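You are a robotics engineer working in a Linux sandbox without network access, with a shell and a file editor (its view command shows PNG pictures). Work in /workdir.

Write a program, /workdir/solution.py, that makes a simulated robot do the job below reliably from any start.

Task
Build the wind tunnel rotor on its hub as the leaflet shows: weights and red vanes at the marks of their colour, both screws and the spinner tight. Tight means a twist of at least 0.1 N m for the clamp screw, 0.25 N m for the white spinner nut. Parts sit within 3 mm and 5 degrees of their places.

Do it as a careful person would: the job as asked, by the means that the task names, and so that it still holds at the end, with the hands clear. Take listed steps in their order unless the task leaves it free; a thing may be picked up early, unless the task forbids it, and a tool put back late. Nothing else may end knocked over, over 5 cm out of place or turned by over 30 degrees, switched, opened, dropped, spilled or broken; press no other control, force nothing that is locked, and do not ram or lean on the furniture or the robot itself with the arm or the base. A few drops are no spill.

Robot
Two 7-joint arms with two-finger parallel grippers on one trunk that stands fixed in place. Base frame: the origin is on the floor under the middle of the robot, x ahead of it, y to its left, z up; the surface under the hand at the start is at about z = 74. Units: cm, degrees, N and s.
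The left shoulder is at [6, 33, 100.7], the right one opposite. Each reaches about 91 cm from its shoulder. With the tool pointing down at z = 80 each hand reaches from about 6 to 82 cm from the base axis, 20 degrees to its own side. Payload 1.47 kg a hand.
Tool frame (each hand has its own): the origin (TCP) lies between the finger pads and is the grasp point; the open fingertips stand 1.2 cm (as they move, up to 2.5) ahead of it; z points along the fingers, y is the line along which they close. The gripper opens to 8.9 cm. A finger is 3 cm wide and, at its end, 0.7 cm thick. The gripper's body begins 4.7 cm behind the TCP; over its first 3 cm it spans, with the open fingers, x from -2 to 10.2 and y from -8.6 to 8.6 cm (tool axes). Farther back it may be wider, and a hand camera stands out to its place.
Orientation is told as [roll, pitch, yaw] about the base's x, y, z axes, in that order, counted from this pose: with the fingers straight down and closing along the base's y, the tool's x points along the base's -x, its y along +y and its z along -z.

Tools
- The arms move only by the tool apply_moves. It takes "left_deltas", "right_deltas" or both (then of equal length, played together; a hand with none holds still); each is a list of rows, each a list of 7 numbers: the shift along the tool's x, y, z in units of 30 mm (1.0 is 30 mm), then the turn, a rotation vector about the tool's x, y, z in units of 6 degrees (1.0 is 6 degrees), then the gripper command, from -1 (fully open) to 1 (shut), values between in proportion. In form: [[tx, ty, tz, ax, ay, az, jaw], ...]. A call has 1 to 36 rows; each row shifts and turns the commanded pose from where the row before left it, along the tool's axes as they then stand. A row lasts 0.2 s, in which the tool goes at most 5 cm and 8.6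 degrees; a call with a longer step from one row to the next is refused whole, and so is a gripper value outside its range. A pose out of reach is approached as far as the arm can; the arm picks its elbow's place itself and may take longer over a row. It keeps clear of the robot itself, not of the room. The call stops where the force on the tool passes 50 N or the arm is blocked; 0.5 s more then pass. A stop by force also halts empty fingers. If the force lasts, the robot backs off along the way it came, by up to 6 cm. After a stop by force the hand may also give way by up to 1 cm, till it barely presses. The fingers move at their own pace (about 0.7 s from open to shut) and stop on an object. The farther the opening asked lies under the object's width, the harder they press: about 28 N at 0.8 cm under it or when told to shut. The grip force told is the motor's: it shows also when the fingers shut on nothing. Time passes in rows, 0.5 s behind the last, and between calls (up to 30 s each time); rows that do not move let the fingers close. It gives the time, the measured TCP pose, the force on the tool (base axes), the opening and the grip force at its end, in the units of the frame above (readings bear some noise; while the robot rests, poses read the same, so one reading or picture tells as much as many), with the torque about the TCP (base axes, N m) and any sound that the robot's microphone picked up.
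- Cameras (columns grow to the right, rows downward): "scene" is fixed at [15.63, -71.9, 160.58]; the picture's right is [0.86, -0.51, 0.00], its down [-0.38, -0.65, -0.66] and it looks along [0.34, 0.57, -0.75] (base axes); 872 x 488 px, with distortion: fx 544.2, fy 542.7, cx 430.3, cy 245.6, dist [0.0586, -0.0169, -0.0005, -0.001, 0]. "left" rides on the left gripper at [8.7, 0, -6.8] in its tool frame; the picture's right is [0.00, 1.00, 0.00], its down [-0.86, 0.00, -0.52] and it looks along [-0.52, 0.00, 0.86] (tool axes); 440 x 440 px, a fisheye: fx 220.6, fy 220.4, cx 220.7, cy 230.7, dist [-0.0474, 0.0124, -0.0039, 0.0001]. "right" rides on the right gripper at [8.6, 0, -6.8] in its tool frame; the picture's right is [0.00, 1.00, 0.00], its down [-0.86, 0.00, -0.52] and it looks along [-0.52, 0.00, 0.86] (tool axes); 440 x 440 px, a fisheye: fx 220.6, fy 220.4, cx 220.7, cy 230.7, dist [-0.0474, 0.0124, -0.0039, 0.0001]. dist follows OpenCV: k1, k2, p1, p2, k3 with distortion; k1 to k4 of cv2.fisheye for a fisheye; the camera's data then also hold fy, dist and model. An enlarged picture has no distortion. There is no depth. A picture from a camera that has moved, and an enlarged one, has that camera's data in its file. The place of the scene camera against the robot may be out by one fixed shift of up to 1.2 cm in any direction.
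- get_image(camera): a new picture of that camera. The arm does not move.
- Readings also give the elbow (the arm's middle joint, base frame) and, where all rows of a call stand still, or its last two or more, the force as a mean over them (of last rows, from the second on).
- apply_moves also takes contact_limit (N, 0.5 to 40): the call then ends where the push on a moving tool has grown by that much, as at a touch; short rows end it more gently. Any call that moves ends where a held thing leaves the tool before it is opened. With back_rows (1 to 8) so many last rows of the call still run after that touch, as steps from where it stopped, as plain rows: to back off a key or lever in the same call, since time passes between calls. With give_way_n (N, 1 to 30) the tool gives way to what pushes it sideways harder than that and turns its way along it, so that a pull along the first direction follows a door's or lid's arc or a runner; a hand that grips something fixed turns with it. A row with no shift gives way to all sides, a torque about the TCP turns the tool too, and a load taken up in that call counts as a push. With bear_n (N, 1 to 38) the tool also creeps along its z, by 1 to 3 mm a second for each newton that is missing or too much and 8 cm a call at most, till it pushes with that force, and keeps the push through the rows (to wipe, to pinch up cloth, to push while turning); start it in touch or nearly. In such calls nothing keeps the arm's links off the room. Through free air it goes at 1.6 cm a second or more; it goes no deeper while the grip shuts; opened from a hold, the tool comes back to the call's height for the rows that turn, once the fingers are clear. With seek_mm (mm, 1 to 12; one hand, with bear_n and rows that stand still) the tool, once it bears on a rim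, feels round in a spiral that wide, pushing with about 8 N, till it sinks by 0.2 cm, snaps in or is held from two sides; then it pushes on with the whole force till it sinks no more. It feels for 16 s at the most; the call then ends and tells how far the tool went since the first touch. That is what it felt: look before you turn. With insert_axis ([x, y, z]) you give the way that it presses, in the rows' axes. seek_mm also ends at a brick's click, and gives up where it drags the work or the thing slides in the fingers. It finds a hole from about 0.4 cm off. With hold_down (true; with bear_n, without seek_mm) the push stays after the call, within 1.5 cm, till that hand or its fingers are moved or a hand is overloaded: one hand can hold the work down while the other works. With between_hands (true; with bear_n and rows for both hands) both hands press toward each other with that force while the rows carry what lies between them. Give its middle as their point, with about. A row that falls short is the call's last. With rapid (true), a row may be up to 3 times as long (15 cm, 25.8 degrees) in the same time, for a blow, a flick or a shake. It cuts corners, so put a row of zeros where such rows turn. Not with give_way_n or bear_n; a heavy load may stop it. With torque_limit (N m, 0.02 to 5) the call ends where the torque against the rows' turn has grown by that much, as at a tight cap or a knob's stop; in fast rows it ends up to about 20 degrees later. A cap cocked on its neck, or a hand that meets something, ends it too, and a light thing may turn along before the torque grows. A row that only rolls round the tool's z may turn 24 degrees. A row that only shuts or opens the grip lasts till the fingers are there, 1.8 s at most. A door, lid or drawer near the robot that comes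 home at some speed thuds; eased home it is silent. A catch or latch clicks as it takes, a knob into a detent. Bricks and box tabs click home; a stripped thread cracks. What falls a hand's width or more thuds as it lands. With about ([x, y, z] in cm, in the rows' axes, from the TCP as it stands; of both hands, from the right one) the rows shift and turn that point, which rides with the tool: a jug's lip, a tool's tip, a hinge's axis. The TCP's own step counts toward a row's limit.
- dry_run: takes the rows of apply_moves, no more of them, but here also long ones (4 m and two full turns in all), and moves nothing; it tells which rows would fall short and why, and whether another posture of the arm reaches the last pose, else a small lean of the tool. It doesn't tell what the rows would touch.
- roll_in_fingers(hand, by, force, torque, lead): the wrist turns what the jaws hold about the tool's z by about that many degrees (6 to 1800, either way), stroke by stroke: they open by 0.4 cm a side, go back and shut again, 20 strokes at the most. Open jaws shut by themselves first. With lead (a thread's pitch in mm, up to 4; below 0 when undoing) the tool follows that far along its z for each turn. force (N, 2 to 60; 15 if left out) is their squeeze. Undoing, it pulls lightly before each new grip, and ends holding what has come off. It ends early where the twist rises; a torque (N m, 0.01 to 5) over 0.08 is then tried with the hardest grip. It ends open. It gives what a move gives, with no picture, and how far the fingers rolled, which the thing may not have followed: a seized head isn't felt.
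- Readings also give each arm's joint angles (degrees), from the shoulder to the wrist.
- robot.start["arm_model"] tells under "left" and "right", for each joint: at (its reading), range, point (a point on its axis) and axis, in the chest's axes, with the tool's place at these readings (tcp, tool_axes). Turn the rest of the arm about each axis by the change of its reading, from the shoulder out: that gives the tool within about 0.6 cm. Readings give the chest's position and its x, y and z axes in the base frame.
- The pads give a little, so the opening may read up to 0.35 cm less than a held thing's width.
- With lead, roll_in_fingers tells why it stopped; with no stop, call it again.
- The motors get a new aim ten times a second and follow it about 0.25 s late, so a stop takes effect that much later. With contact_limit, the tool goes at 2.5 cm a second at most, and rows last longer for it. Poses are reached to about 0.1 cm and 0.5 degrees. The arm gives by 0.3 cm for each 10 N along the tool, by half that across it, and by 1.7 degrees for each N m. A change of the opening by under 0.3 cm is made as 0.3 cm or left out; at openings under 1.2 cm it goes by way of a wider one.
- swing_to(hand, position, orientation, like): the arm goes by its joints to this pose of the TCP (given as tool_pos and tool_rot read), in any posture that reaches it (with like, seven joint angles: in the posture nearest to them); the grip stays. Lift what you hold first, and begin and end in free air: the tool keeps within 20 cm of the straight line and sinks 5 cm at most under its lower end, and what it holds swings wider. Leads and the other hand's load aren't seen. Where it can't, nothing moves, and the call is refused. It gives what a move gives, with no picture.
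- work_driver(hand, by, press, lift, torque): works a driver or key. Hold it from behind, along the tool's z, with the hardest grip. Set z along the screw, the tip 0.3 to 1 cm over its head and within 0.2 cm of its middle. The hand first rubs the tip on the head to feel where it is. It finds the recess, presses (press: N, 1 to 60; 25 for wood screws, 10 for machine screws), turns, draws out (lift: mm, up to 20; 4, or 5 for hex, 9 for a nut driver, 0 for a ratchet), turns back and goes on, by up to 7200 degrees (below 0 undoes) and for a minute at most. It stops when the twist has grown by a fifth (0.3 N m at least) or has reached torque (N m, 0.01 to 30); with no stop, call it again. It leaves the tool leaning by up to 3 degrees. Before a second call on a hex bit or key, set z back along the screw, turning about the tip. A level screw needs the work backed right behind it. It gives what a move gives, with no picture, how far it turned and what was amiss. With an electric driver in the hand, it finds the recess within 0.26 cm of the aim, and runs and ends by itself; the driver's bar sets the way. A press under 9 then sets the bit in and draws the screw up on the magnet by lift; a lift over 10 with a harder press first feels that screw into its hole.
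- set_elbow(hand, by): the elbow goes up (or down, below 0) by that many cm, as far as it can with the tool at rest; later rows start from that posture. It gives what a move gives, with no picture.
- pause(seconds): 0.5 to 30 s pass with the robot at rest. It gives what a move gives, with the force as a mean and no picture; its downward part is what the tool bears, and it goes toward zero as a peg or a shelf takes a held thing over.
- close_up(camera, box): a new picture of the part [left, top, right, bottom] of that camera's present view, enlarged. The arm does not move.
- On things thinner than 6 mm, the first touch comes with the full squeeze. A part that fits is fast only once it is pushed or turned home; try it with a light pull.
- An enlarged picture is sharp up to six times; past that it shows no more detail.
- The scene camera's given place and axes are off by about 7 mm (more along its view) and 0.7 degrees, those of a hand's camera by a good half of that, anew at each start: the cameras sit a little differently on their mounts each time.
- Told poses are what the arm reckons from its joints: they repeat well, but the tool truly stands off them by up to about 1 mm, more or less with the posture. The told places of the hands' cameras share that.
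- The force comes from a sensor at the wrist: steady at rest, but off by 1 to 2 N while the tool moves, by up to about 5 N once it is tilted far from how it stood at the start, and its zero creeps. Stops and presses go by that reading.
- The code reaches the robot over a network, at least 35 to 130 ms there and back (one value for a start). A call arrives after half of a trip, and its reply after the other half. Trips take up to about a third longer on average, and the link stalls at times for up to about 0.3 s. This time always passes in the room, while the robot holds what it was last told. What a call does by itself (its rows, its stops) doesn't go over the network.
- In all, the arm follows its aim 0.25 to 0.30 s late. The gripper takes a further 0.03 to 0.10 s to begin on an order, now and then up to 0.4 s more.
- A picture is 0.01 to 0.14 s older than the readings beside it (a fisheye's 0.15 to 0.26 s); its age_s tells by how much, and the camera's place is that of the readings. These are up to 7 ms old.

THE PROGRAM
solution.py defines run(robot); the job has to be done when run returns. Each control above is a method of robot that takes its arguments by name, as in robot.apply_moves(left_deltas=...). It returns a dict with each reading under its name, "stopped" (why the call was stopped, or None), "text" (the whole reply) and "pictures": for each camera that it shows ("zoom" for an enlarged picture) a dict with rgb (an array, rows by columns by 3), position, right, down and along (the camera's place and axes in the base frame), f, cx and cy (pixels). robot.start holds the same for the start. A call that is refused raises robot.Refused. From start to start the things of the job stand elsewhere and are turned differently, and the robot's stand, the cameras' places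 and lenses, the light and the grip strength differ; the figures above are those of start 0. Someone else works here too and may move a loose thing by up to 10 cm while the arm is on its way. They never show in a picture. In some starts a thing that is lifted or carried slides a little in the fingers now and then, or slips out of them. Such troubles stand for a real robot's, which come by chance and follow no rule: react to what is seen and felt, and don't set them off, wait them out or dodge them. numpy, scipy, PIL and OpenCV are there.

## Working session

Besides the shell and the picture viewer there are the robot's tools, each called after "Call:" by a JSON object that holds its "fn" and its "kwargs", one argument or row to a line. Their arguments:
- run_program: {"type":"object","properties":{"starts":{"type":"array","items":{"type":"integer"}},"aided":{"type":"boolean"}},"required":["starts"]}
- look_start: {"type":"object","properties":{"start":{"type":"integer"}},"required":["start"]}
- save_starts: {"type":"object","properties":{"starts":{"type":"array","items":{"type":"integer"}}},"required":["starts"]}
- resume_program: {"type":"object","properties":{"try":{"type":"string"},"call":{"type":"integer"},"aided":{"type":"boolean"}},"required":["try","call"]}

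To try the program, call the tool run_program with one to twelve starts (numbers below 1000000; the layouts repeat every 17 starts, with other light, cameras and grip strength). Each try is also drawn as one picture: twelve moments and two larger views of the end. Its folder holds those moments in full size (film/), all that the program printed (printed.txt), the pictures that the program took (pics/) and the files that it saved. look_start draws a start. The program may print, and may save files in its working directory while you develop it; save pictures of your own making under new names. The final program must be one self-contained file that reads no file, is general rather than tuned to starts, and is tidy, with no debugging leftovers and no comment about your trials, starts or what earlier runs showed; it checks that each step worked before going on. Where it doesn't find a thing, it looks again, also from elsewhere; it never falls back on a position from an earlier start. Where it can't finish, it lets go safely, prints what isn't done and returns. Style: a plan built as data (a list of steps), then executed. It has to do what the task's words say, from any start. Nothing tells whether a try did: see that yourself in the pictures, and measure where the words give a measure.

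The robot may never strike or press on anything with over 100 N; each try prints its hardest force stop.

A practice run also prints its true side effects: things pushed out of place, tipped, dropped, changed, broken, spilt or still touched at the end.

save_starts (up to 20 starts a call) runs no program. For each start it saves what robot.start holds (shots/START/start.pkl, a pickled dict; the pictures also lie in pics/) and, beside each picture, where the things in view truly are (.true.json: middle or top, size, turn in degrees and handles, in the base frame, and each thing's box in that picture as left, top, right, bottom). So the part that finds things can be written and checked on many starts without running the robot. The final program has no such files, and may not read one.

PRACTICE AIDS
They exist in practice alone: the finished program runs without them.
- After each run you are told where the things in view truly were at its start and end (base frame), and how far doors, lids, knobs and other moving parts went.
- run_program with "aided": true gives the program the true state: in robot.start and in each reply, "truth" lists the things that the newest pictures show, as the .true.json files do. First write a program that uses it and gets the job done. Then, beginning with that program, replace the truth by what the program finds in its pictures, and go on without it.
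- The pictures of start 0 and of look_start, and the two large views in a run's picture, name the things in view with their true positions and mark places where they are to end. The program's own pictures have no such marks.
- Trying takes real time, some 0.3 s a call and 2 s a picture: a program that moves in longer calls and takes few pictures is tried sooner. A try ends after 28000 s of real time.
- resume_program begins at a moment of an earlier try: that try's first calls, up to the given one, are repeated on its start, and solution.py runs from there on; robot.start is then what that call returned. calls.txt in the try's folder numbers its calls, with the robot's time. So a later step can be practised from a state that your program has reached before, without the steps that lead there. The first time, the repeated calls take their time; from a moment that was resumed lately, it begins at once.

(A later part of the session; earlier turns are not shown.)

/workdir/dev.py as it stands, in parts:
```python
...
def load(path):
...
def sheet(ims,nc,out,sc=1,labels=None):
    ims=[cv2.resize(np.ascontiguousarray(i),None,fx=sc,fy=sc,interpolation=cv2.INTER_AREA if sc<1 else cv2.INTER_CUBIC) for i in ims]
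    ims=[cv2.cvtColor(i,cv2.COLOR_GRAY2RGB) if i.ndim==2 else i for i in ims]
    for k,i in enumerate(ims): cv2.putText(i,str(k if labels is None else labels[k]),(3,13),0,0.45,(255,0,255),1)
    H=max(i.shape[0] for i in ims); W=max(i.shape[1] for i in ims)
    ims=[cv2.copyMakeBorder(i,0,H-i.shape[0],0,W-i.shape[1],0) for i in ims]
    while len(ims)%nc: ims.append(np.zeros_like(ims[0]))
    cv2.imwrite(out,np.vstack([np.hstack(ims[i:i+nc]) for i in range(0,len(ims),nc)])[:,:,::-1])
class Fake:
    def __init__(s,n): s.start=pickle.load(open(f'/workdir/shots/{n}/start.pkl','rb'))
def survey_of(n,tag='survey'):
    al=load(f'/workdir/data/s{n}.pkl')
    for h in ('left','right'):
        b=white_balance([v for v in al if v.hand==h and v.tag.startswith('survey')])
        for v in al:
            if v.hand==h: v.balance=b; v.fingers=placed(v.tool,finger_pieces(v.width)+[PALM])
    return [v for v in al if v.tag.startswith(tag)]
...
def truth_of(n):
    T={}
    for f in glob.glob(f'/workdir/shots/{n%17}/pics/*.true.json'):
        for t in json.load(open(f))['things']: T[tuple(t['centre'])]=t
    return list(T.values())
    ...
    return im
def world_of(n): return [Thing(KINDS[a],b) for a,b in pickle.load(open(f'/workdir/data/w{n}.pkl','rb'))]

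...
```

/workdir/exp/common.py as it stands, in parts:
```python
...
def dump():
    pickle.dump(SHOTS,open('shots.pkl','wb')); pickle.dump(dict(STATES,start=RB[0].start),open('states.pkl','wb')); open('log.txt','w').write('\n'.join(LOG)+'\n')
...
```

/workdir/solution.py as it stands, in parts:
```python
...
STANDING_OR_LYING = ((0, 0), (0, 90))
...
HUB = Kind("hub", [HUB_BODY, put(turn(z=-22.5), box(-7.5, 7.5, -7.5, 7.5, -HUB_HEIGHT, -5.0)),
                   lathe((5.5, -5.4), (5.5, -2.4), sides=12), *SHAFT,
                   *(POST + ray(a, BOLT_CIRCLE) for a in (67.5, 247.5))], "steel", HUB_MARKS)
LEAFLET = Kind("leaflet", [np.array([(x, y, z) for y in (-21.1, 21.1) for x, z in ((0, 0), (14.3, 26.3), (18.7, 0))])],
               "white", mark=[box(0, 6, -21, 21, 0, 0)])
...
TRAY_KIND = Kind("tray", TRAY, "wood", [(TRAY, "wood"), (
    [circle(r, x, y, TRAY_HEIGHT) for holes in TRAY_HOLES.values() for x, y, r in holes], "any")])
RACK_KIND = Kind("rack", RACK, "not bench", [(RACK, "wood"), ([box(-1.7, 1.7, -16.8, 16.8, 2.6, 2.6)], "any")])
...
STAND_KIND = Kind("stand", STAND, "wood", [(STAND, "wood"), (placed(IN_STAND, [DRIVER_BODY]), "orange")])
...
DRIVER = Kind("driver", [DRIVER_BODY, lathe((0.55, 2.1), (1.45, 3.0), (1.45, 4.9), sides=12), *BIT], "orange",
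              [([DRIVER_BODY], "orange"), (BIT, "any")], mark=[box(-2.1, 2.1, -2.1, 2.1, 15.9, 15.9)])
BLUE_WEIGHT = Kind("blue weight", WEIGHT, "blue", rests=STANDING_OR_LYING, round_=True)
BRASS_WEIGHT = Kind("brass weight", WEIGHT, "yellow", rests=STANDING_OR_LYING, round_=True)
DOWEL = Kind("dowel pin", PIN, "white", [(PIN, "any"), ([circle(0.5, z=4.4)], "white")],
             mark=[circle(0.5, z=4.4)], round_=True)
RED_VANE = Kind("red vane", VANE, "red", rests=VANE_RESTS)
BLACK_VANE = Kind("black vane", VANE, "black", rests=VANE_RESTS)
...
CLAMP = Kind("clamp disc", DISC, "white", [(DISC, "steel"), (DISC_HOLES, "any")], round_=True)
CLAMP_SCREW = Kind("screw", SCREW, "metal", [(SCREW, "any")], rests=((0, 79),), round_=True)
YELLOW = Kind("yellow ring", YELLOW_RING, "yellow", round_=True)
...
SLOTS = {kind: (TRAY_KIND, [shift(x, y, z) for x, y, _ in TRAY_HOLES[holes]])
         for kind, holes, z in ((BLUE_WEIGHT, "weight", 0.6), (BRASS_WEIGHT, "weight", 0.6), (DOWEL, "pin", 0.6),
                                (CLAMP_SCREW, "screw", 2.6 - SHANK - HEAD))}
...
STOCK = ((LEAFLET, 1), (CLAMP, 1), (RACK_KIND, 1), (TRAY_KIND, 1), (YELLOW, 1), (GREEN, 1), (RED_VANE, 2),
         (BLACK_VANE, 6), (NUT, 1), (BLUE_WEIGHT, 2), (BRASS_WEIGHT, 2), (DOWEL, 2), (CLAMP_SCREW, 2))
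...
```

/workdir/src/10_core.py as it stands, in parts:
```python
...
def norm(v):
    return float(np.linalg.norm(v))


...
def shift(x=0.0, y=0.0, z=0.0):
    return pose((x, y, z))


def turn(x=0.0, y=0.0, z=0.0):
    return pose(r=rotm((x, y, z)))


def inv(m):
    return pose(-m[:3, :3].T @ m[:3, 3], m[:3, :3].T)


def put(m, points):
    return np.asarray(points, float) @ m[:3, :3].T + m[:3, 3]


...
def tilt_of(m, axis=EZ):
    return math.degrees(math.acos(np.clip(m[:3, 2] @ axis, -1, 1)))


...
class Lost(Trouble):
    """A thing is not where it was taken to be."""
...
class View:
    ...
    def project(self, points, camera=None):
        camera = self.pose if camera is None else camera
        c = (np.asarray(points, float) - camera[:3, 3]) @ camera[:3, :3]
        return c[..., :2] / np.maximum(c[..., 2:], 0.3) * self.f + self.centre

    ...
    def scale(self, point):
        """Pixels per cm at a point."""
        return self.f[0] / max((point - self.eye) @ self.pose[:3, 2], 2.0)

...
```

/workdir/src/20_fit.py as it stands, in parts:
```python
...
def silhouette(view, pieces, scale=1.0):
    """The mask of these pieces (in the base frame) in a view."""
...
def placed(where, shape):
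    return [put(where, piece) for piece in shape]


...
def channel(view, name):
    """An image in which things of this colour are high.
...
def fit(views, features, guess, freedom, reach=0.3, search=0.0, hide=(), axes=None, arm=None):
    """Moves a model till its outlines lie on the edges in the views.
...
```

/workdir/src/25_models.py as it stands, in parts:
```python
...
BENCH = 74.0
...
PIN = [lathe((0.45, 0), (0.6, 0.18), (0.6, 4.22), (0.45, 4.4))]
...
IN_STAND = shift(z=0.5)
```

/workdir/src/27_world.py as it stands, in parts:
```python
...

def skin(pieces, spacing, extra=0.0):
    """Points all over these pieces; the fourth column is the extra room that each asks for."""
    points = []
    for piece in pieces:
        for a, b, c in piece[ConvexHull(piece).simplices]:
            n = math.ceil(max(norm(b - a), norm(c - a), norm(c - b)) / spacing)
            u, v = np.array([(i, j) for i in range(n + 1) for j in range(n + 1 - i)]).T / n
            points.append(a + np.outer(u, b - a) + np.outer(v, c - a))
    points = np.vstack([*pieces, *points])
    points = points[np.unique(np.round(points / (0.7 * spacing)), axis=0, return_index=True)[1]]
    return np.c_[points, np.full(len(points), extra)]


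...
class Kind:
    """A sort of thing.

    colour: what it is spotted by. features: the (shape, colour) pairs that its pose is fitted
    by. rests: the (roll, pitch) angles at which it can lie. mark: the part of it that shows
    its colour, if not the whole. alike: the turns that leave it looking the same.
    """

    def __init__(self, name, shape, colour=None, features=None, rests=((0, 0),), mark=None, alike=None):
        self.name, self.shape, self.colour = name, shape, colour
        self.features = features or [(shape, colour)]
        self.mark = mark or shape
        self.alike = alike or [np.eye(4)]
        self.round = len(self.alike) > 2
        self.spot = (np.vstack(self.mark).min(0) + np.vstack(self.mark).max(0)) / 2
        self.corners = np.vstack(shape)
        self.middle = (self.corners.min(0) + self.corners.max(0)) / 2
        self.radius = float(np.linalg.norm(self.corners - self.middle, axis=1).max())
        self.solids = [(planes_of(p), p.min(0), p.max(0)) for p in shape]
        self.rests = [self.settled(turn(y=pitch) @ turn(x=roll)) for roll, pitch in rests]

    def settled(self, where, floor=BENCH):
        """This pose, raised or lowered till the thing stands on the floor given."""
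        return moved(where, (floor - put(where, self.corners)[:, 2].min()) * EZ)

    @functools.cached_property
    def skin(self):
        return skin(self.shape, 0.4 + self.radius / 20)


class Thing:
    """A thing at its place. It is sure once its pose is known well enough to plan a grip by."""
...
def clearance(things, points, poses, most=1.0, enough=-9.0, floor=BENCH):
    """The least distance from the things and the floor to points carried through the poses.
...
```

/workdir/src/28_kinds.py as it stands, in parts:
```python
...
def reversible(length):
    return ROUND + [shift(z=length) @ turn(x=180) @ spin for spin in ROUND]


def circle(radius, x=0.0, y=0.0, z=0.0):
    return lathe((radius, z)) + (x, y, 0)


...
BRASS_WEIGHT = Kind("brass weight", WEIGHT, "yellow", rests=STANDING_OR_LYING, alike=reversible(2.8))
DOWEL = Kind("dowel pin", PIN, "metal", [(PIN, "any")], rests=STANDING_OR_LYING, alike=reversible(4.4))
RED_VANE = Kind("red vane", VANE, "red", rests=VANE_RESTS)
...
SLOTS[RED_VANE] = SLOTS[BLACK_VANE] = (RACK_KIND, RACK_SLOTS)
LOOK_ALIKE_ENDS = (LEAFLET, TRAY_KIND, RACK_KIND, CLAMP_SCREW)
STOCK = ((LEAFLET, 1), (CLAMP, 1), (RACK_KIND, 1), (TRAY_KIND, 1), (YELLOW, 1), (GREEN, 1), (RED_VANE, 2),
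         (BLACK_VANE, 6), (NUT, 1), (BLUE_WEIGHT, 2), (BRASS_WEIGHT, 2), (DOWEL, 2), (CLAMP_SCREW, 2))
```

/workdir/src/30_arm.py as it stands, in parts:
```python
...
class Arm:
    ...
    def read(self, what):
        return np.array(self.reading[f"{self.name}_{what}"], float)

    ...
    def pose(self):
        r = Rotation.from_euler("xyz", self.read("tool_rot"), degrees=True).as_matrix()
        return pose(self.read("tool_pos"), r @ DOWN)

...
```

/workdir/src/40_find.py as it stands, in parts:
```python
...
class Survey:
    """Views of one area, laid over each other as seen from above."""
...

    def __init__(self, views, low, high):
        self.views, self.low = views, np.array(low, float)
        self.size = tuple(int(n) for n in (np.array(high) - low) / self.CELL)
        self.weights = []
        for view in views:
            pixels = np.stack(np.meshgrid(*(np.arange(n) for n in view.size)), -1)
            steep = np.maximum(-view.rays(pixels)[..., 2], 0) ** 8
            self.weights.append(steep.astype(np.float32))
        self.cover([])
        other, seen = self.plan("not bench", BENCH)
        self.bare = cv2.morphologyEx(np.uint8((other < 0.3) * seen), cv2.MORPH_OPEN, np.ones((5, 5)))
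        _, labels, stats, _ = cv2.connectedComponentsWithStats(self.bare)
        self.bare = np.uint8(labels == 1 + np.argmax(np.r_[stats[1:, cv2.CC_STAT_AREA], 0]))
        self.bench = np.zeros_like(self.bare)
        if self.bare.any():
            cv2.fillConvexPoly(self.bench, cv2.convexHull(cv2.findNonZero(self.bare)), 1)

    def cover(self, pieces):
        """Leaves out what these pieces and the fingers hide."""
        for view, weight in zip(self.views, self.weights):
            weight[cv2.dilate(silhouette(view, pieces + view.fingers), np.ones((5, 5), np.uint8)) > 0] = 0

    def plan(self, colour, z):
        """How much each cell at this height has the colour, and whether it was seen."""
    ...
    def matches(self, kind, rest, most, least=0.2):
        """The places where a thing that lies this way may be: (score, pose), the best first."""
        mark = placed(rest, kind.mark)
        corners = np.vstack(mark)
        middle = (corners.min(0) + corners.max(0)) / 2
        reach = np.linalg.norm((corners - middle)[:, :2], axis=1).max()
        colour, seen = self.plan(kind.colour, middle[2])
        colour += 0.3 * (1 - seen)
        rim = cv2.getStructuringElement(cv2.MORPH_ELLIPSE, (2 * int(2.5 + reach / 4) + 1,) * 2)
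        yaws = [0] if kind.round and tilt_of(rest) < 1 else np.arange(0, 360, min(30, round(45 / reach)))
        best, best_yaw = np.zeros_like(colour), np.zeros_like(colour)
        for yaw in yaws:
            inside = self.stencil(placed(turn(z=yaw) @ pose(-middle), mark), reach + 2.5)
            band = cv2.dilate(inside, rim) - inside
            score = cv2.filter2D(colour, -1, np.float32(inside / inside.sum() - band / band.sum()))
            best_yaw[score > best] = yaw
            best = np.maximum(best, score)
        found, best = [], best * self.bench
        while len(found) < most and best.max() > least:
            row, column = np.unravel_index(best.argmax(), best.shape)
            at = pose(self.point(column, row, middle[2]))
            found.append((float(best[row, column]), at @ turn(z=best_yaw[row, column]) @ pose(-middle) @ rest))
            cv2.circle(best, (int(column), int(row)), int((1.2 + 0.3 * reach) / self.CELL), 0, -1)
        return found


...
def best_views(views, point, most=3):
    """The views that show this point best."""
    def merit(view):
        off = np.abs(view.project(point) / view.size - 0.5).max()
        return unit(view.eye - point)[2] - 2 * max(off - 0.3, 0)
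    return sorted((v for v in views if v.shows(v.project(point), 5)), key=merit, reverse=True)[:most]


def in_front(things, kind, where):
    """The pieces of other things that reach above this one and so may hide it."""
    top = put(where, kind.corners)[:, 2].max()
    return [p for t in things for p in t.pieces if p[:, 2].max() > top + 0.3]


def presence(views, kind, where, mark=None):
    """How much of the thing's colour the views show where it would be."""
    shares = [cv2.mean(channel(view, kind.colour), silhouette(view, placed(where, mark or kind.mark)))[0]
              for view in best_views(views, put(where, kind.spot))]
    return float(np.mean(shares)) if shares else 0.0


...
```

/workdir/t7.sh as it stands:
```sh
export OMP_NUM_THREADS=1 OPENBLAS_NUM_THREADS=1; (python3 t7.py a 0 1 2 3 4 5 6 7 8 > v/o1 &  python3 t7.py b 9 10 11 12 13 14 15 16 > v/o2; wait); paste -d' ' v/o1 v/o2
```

```bash
cd /workdir && python3 - <<'E'
def sub(f,a,b,n=1):
    s=open(f).read(); assert a in s,(f,a); open(f,'w').write(s.replace(a,b) if n==0 else s.replace(a,b,n))
open('ed.py','w').write('''def sub(f,a,b,n=1):
    import glob
    f=glob.glob('/workdir/src/%s_*'%f)[0] if isinstance(f,int) else f
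    s=open(f).read(); assert a in s,(f,a); open(f,'w').write(s.replace(a,b) if n==0 else s.replace(a,b,n))
def cut(f,a,b,new):
    """replaces from a up to (not including) b"""
    import glob
    f=glob.glob('/workdir/src/%s_*'%f)[0] if isinstance(f,int) else f
    s=open(f).read(); i=s.index(a); j=s.index(b,i+1) if b else len(s); open(f,'w').write(s[:i]+new+s[j:])
''')
from ed import *
sub(28,'Kind("dowel pin", PIN, "metal", [(PIN, "any")], rests=STANDING_OR_LYING, alike=reversible(4.4))',
 'Kind("dowel pin", PIN, "metal", [(PIN, "any")], STANDING_OR_LYING, [circle(0.55, z=4.4)], reversible(4.4))')
sub(28,'LOOK_ALIKE_ENDS = (LEAFLET, TRAY_KIND, RACK_KIND, CLAMP_SCREW)\n','''# The turns that a thing's colour alone, seen from above, does not tell apart.
SPINS = {LEAFLET: (0, 180), TRAY_KIND: (0, 180), RACK_KIND: (0, 180), CLAMP_SCREW: range(0, 360, 60),
         CLAMP: range(0, 180, 12)}
''')
sub(27,'''the part of it that shows
    its colour, if not the whole. alike''','''the part of it that shows
    its colour as it stands, if not the whole. alike''')
sub(27,'''        self.spot = (np.vstack(self.mark).min(0) + np.vstack(self.mark).max(0)) / 2
''','')
sub(27,'''        self.middle = (self.corners.min(0) + self.corners.max(0)) / 2
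''','''        self.middle = middle_of(shape)
''')
sub(27,'''def skin(pieces''','''def middle_of(pieces):
    corners = np.vstack(pieces)
    return (corners.min(0) + corners.max(0)) / 2


def skin(pieces''')
sub(27,'''    @functools.cached_property''','''    def marked(self, where):
        return placed(where, self.mark if tilt_of(where) < 10 else self.shape)

    @functools.cached_property''')
cut(40,'''        self.cover([])
''','    def cover(','''        self.cover([piece for thing in known for piece in thing.pieces])
        self.bare = self.bench = np.ones(self.size[::-1], np.uint8)

    def find_bench(self):
        """Marks where the bench is, and where it is bare."""
        other, seen = self.plan("not bench", BENCH)
        bare = cv2.morphologyEx(np.uint8((other < 0.3) * seen), cv2.MORPH_OPEN, np.ones((5, 5)))
        count, labels, stats, _ = cv2.connectedComponentsWithStats(bare)
        if count < 2:
            raise Lost("the bench is not to be seen")
        self.bare = np.uint8(labels == 1 + np.argmax(stats[1:, cv2.CC_STAT_AREA]))
        self.bench = cv2.fillConvexPoly(0 * bare, cv2.convexHull(cv2.findNonZero(self.bare)), 1)
        return self

''')
sub(40,'def __init__(self, views, low, high):','def __init__(self, views, low, high, known=()):')
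cut(40,'        mark = placed(rest, kind.mark)','        colour, seen =','''        mark = kind.marked(rest)
        middle = middle_of(mark)
        reach = np.linalg.norm((np.vstack(mark) - middle)[:, :2], axis=1).max()
''')
sub(40,'yaws = [0] if kind.round and tilt_of(rest) < 1 else np.arange(0, 360, min(30, round(45 / reach)))',
 'circular = kind is CLAMP or kind.round and tilt_of(rest) < 1\n        yaws = np.arange(0, 360, 360 if circular else min(30, round(45 / reach)))')
cut(40,'def in_front(',None,'''def presence(views, colour, pieces):
    """How much of this colour the views show where these pieces are."""
    shares = [cv2.mean(channel(view, colour), silhouette(view, pieces))[0]
              for view in best_views(views, middle_of(pieces))]
    return float(np.mean(shares)) if shares else 0.0


def weigh(views, kind, guess, freedom, search, known):
    """The thing that fits these views best near the guess, with a quality from 0 to 1."""
    views = best_views(views, middle_of(kind.marked(guess)))
    where, share = fit(views, kind.features, guess, freedom, 0.35, search, known)
    return Thing(kind, where, share * min(1.0, 2 * presence(views, kind.colour, kind.marked(where))))


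def is_new(thing, known):
    return all(norm(thing.middle - other.middle) > 0.5 + 0.5 * min(thing.kind.radius, other.kind.radius)
               for other in known if other.kind.radius < 2 * thing.kind.radius)


def in_holders(survey, kind, known):
    """What may be parts of this kind at their places in the tray or the rack."""
    holder, slots = SLOTS.get(kind, (None, []))
    places = [thing.where @ slot for thing in known if thing.kind is holder for slot in slots]
    return [weigh(survey.views, kind, where, (0.1, 0.1, 0, 0, 0, 0 if kind.round else 2), 0, known)
            for where in places
            if is_new(Thing(kind, where), known) and presence(survey.views, kind.colour, kind.marked(where)) > 0.2]


def on_the_bench(survey, kind, known, propped=False):
    """What may be things of this kind lying on the bench or, if propped, on something low."""
    matches = [match for rest in kind.rests for match in survey.matches(kind, rest, 3)]
    freedom, search = ((1, 1, 2, 15, 15, 15), 2.0) if propped else ((1, 1, 0, 0, 0, 10), 0.6)
    things = []
    for (score, where), spin in itertools.product(matches, SPINS.get(kind, (0,))):
        centre = pose(middle_of(kind.marked(where)))
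        where = centre @ turn(z=spin) @ inv(centre) @ where
        faces_away = kind is LEAFLET and where[:2, 0] @ where[:2, 3] < 0
        if score > 0.55 * max(s for s, _ in matches) and not faces_away and is_new(Thing(kind, where), known):
            things.append(weigh(survey.views, kind, where, freedom, search, known))
            things[-1].quality *= min(1.0, 0.4 + score)
    return things


def spot(survey, kind, count, known):
    """Up to count things of this kind that are not among the known ones."""
    found = []
    for search in [in_holders] + [on_the_bench] * count:
        before = len(found)
        for thing in sorted(search(survey, kind, known + found), key=lambda t: -t.quality):
            if len(found) < count and thing.quality > 0.25 and is_new(thing, known + found):
                thing.sure = thing.quality > 0.45 and tilt_of(thing.where) < 1 and kind is not CLAMP
                found.append(thing)
                if kind not in (TRAY_KIND, RACK_KIND):
                    survey.cover(thing.pieces)
        if len(found) == count or search is on_the_bench and len(found) == before:
            break
    return found
''')
E
cat > t7.py <<'E'
exec(open('dev.py').read())
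names={'blue bal':BLUE_WEIGHT,'brass':BRASS_WEIGHT,'dowel':DOWEL,'red':RED_VANE,'black':BLACK_VANE,'disc':CLAMP,'yellow':YELLOW}
R={}
for n in map(int,sys.argv[2:]):
    vs=survey_of(n); t0=time.time()
    H=vs[-1].extra['hub']
    S=Survey(vs,(15,-95),(105,75)).find_bench(); S.cover(placed(H,HUB.shape)); known=[Thing(HUB,H)]
    tried=[]
    for _,top in S.matches(DRIVER,shift(z=BENCH)@IN_STAND,1,.05):
        for spin in range(0,180,30):
            g=top@turn(z=spin)@inv(IN_STAND); tried.append(Thing(STAND_KIND,*fit(best_views(vs,put(g,(0,0,12))),STAND_KIND.features,g,(1,1,0,0,0,15),.8,1.2)))
    if tried:
        st=max(tried,key=lambda t:t.quality); known+=[st,Thing(DRIVER,st.where@IN_STAND)]; S.cover(known[1].pieces+known[2].pieces)
    R.setdefault('stand',[]).append('%d:%d'%(n,100*st.quality if tried else -1))
    for k,m in STOCK:
        g=spot(S,k,m,known); known+=g
        rest=[[t.quality for t in f(S,k,known) if is_new(t,known)] for f in (in_holders,on_the_bench)]
        tr=[t['centre'] for t in truth_of(n) for a,b in names.items() if b is k and a in t['name']]
        def s(t):
            e=min(norm((t.middle-c)[:2]) for c in tr) if tr else 0
            return '%d'%(100*t.quality)+('L' if tilt_of(t.where)>5 else '')+('!(%.0f,%.0f e%.1f)'%(*t.middle[:2],e) if e>.6 else '')
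        R.setdefault(k.name,[]).append('%d:'%n+','.join(s(t) for t in (g if m<3 else g[-2:]))+('' if len(g)==m else ' MISSING')+''.join('/%d'%(100*max(r)) for r in rest if r and max(r)>.15))
    pickle.dump([(t.kind.name,t.where) for t in known],open(f'data/w{n}.pkl','wb'))
for k,v in R.items(): print(k if sys.argv[1]=='a' else '',' '.join(v))
E
time sh t7.sh
```

```text
stand 0:28 1:18 2:59 3:53 4:49 5:50 6:14 7:6 8:3  9:67 10:62 11:15 12:0 13:13 14:48 15:69 16:48
leaflet 0:69 1:71 2:75 3:72 4:82 5:70 6:68 7:77 8:67  9:82 10:54 11:61 12:51 13:68 14:69 15:62 16:78/77
clamp disc 0:92 1:83 2:100 3:79 4:80 5:96 6:71 7:72 8:99  9:84 10:93 11:69 12:80 13:76 14:99 15:100 16:80
rack 0:72/26 1:62/29 2:68 3:67/27 4:76/24 5:61 6:69/20 7:78/20 8:73/40  9:64/26 10:70/19 11:71/17 12:67/23 13:79/27 14:73/18 15:62/29 16:75
tray 0:70/31 1:75/29 2:65 3:62/30 4:55/38 5:74 6:76 7:61/27 8:79  9:71 10:59/43 11:57/32 12:64 13:67 14:66 15:67 16:71/40
yellow ring 0:69 1:89 2:96 3:52 4:57 5:74 6:77 7:77 8:83  9:87 10:77 11:59 12:81 13:80 14:78 15:98 16:79
green ring 0:74 1:100 2:63 3:83 4:79 5:93 6:60 7:70 8:100  9:98 10:94 11:81 12:99 13:100 14:83 15:100 16:100
red vane 0:82L,69L 1:83,87L 2:74,72 3:86,93L 4:74,74 5:83,80L 6:94,87 7:63,92L 8:92L,91L  9:79,75 10:79,72 11:76,78L 12:91,87 13:93,95L 14:87,86 15:78,76 16:88,81
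black vane 0:76,93L/32 1:88L,73L/39 2:72L,72L/29 3:90L,84L/32 4:79L,71L/32 5:67L,45L/19 6:95L,93L/44 7:84L,37L/42 8:78,69L/32  9:93L,69L/38 10:84L,77L/24 11:66,77L/28 12:89L,81L/25 13:94L,93L/45 14:90L,79L/51 15:60L,58L/26 16:80L,58L/25
spinner 0:76/16 1:86 2:77 3:77 4:81 5:69 6:83/26 7:71 8:78/19  9:89 10:80 11:82/19 12: MISSING 13:87 14:80 15:57 16:85
blue weight 0:57,59 1:71,68 2:58,43 3:58,55 4:74,70 5:88,52 6:52,48 7:86,64 8:71,54  9:82,72 10:89L,51 11:54,49 12:75,50 13:95,71 14:84,64 15:82,81 16:57,53
brass weight 0:88,68 1:100,83 2:53,36 3:67,56 4:57,56 5:42,55 6:34,73/30 7:64,59 8:95,55  9:92,69 10:92,67 11:82,59 12:75,56 13:59,51 14:75,71 15:80,77 16:68,62
dowel pin 0:85,90!(49,-31 e51.1)/82 1:82,75/95 2:80,73L!(63,-23 e62.9)/68 3:78,77!(65,-35 e57.4)/72 4:100!(46,23 e13.9),81!(50,-35 e63.8)/96 5:86,78/83 6:74,77L!(52,-39 e55.7)/79 7:84,90!(42,23 e5.6)/83 8:80,72/63  9:65,100!(46,20 e4.3)/81 10:72,83!(63,-36 e56.2)/79 11:85,82/75 12:82,94/24/72 13:100!(42,25 e4.2),90!(46,-34 e54.5)/90 14:71,64!(41,7 e9.3)/15/56 15:79,100!(44,24 e4.2)/83 16:78,72/63
screw 0:65,60/62 1:62,61 2:67,86L/23/72 3:80,25/88 4:53,48/96 5:75,25/90 6:77,90L/21/76 7:78,69L/21/52 8:75,32/90  9:70,66/67 10:69,67/73 11:72,70/38 12:77,64/86 13:40,40/81 14:68,37/72 15:58,58/93 16:68,26/76
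real	3m12.763s
user	5m53.764s
sys	0m1.703s
```

```bash
cd /workdir && python3 - <<'E'
from ed import *
sub(40,'''            things.append(weigh(survey.views, kind, where, freedom, search, known))
            things[-1].quality *= min(1.0, 0.4 + score)
''','''            thing = weigh(survey.views, kind, where, freedom, search, known)
            thing.quality *= min(1.0, 0.4 + score)
            if clearance(known, kind.skin, [thing.where], 0.1) > -0.3 - kind.radius / 15:
                things.append(thing)
''')
cut(40,'''    found = []
    for search in''',None,'''    found, maybe = [], in_holders(survey, kind, known)

    def accept(least):
        before = len(found)
        for thing in sorted(maybe, key=lambda t: -t.quality):
            if len(found) < count and thing.quality > least and is_new(thing, known + found):
                thing.sure = thing.quality > 0.45 and tilt_of(thing.where) < 1 and kind is not CLAMP
                found.append(thing)
                if kind not in (TRAY_KIND, RACK_KIND):
                    survey.cover(thing.pieces)
        return len(found) > before

    accept(0.5)
    while len(found) < count:
        maybe += on_the_bench(survey, kind, known + found)
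        if not accept(0.25):
            break
    return found
''')
s=open('t7.py').read()
s=s.replace("    pickle.dump([","    pickle.dump(crops,open(f'v/crops{n}.pkl','wb'))\n    pickle.dump([").replace("    for k,m in STOCK:","    crops=[]\n    for k,m in STOCK:")
s=s.replace("        rest=[[t.quality for t in f(S,k,known) if is_new(t,known)] for f in (in_holders,on_the_bench)]\n","""        rest=[[t for t in f(S,k,known) if is_new(t,known)] for f in (in_holders,on_the_bench)] if m>1 else []
        if k in (DOWEL,CLAMP_SCREW):
            for t in [t for t in g if tilt_of(t.where)>5]+[t for t in sorted(rest[1],key=lambda t:-t.quality)[:1] if t.quality>.35]:
                v=best_views(vs,t.middle)[0]; r=int(4*v.scale(t.middle)); crops.append(('%d %s %d%s'%(n,k.name[0],100*t.quality,'*'*(t in g)),cv2.resize(cv2.getRectSubPix(v.rgb,(2*r,2*r),tuple(v.project(t.middle))),(110,110),interpolation=cv2.INTER_CUBIC)))
        rest=[[t.quality for t in r] for r in rest]
""").replace("for k,v in R.items(): print","for k,v in list(R.items())[7:]: print")
open('t7.py','w').write(s)
open('t7.sh','a').write('''python3 -c "
exec(open('dev.py').read())
c=sum([pickle.load(open(f'v/crops{n}.pkl','rb')) for n in range(17)],[]); sheet([x[1] for x in c],12,'v/a.png',1,[x[0] for x in c])"
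''')
E
time sh t7.sh | grep -v weight
```

```text
red vane 0:82L,69L 1:83,87L 2:74,72 3:86,93L 4:74,74 5:83,80L 6:94,87 7:63,92L 8:92L,91L  9:79,75 10:79,72 11:76,78L 12:91,87 13:93,95L 14:87,86 15:78,76 16:88,81
black vane 0:76,93L/32 1:88L,36L/39 2:72L,72L/29 3:90L,84L/32 4:79L,71L/32 5:67L,45L/19 6:95L,93L/44 7:84L,37L/42 8:78,30L!(59,-63 e1.3)/32  9:93L,69L/38 10:84L,77L/24 11:66,77L/28 12:89L,81L/25 13:94L,93L/45 14:90L,79L/51 15:60L,58L/26 16:80L,58L/25
spinner 0:76 1:86 2:77 3:77 4:81 5:69 6:83 7:71 8:78  9:89 10:80 11:82 12: MISSING 13:87 14:80 15:57 16:85
dowel pin 0:85,82/46 1:82,75/54 2:80,73L!(63,-23 e62.9)/68 3:78,63L!(52,-40 e57.6)/60 4:49L!(53,-43 e72.3),42L!(86,-65 e106.2) 5:86,78/83 6:74,77L!(52,-39 e55.7)/64 7:84,54L!(68,-34 e66.0)/44 8:80,72/52  9:65,37L!(55,-43 e59.3)/49 10:72,79/51 11:85,82/75 12:82,94/24/50 13:53L!(55,-37 e59.7),48L!(64,-35 e59.4)/76 14:71,56L!(46,-48 e62.1)/15/81 15:79,70L!(69,-78 e100.4)/62 16:78,72/50
screw 0:65,60/62 1:62,61 2:67,86L/23/72 3:80,88L/25/40 4:53,48 5:75,90L/25/73 6:77,90L/21/76 7:78,69L/21/52 8:75,64L/32/87  9:70,66 10:69,67 11:72,70/38 12:77,64/86 13:81L,40/40 14:68,72L/37 15:58,58 16:68,76L/26/48
real	2m52.031s
user	5m12.074s
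sys	0m1.860s
```

View /workdir/v/a.png

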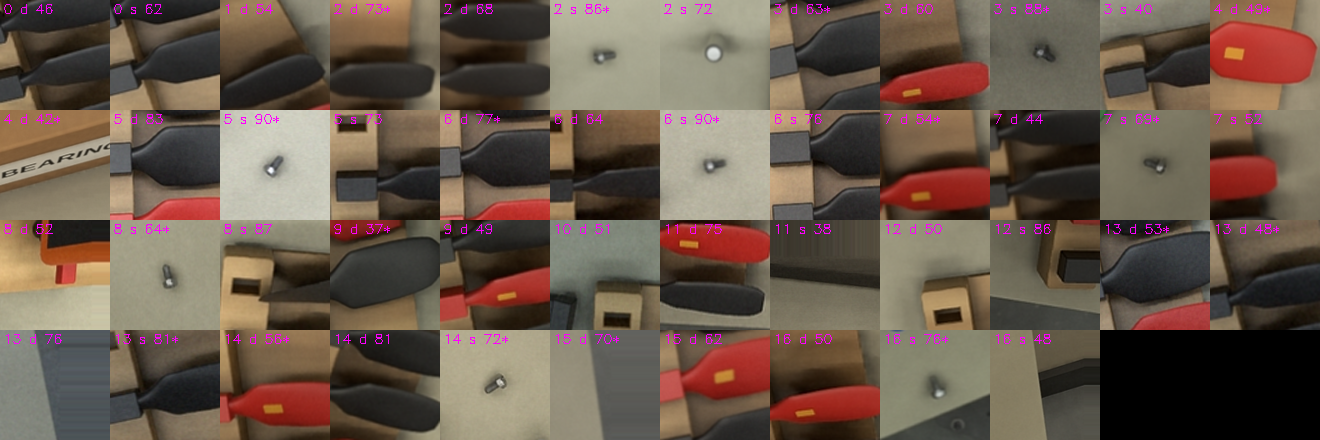

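```bash
cd /workdir && python3 - <<'E'
from ed import *
sub(40,'''            thing = weigh(survey.views, kind, where, freedom, search, known)
            thing.quality *= min(1.0, 0.4 + score)
            if clearance(known, kind.skin, [thing.where], 0.1) > -0.3 - kind.radius / 15:
                things.append(thing)
''','''            things.append(weigh(survey.views, kind, where, freedom, search, known))
            things[-1].quality *= min(1.0, 0.3 + 1.3 * score)
''')
sub(40,'''        colour += 0.3 * (1 - seen)
''','''        around = colour = colour + 0.3 * (1 - seen)
        if kind.colour == "metal":      # shadows look like metal too, but have no bare bench round them
            around = np.maximum(colour, 1.5 * self.plan("not bench", middle[2])[0] + 1 - seen)
''')
sub(40,'''            score = cv2.filter2D(colour, -1, np.float32(inside / inside.sum() - band / band.sum()))
''','''            score = cv2.filter2D(colour, -1, inside / inside.sum()) - cv2.filter2D(around, -1, band / band.sum())
''')
E
time sh t7.sh | grep -v weight
```

```text
red vane 0:82L,69L 1:83,87L 2:74,72 3:86,93L 4:74,74 5:83,80L 6:94,87 7:63,92L 8:92L,91L  9:79,75 10:79,72 11:76,78L 12:91,87 13:93,95L 14:87,86 15:78,76 16:88,81
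black vane 0:76,93L/34 1:88L,73L/41 2:72L,72L/28 3:90L,84L/33 4:79L,71L/31 5:67L,45L/18 6:95L,93L/44 7:84L,37L/44 8:78,73L/30  9:93L,69L/39 10:84L,77L/23 11:66,77L/28 12:89L,81L/24 13:94L,93L/46 14:90L,79L/54 15:60L,58L/27 16:80L,58L/25
spinner 0:76 1:88 2:77 3:77 4:81 5:69 6:83 7:71 8:82  9:89 10:80 11:82 12: MISSING 13:87 14:80 15:57 16:85
dowel pin 0:85,82/27 1:82,75 2:80,65 3:78,73/19 4:96,87/16 5:86,78/55 6:74,64/29 7:84,93/40 8:80,72/29  9:65,88/54 10:72,79/28 11:85,82/56 12:82,96/24/34 13:92 MISSING 14:71,45/15/18 15:79,84/31 16:78,72/33
screw 0:65,60/36 1:62,61 2:67,86L/23 3:80,88L/25 4:53,48/31 5:75,90L/25 6:77,90L/21/41 7:78,69L/21/35 8:75,64L/32/34  9:70,66/28 10:69,67/35 11:72,70/28 12:77,64/64 13:40,40 14:68,72L/37 15:58,58/25 16:68,76L/26/34
real	4m34.344s
user	8m18.893s
sys	0m2.243s
```

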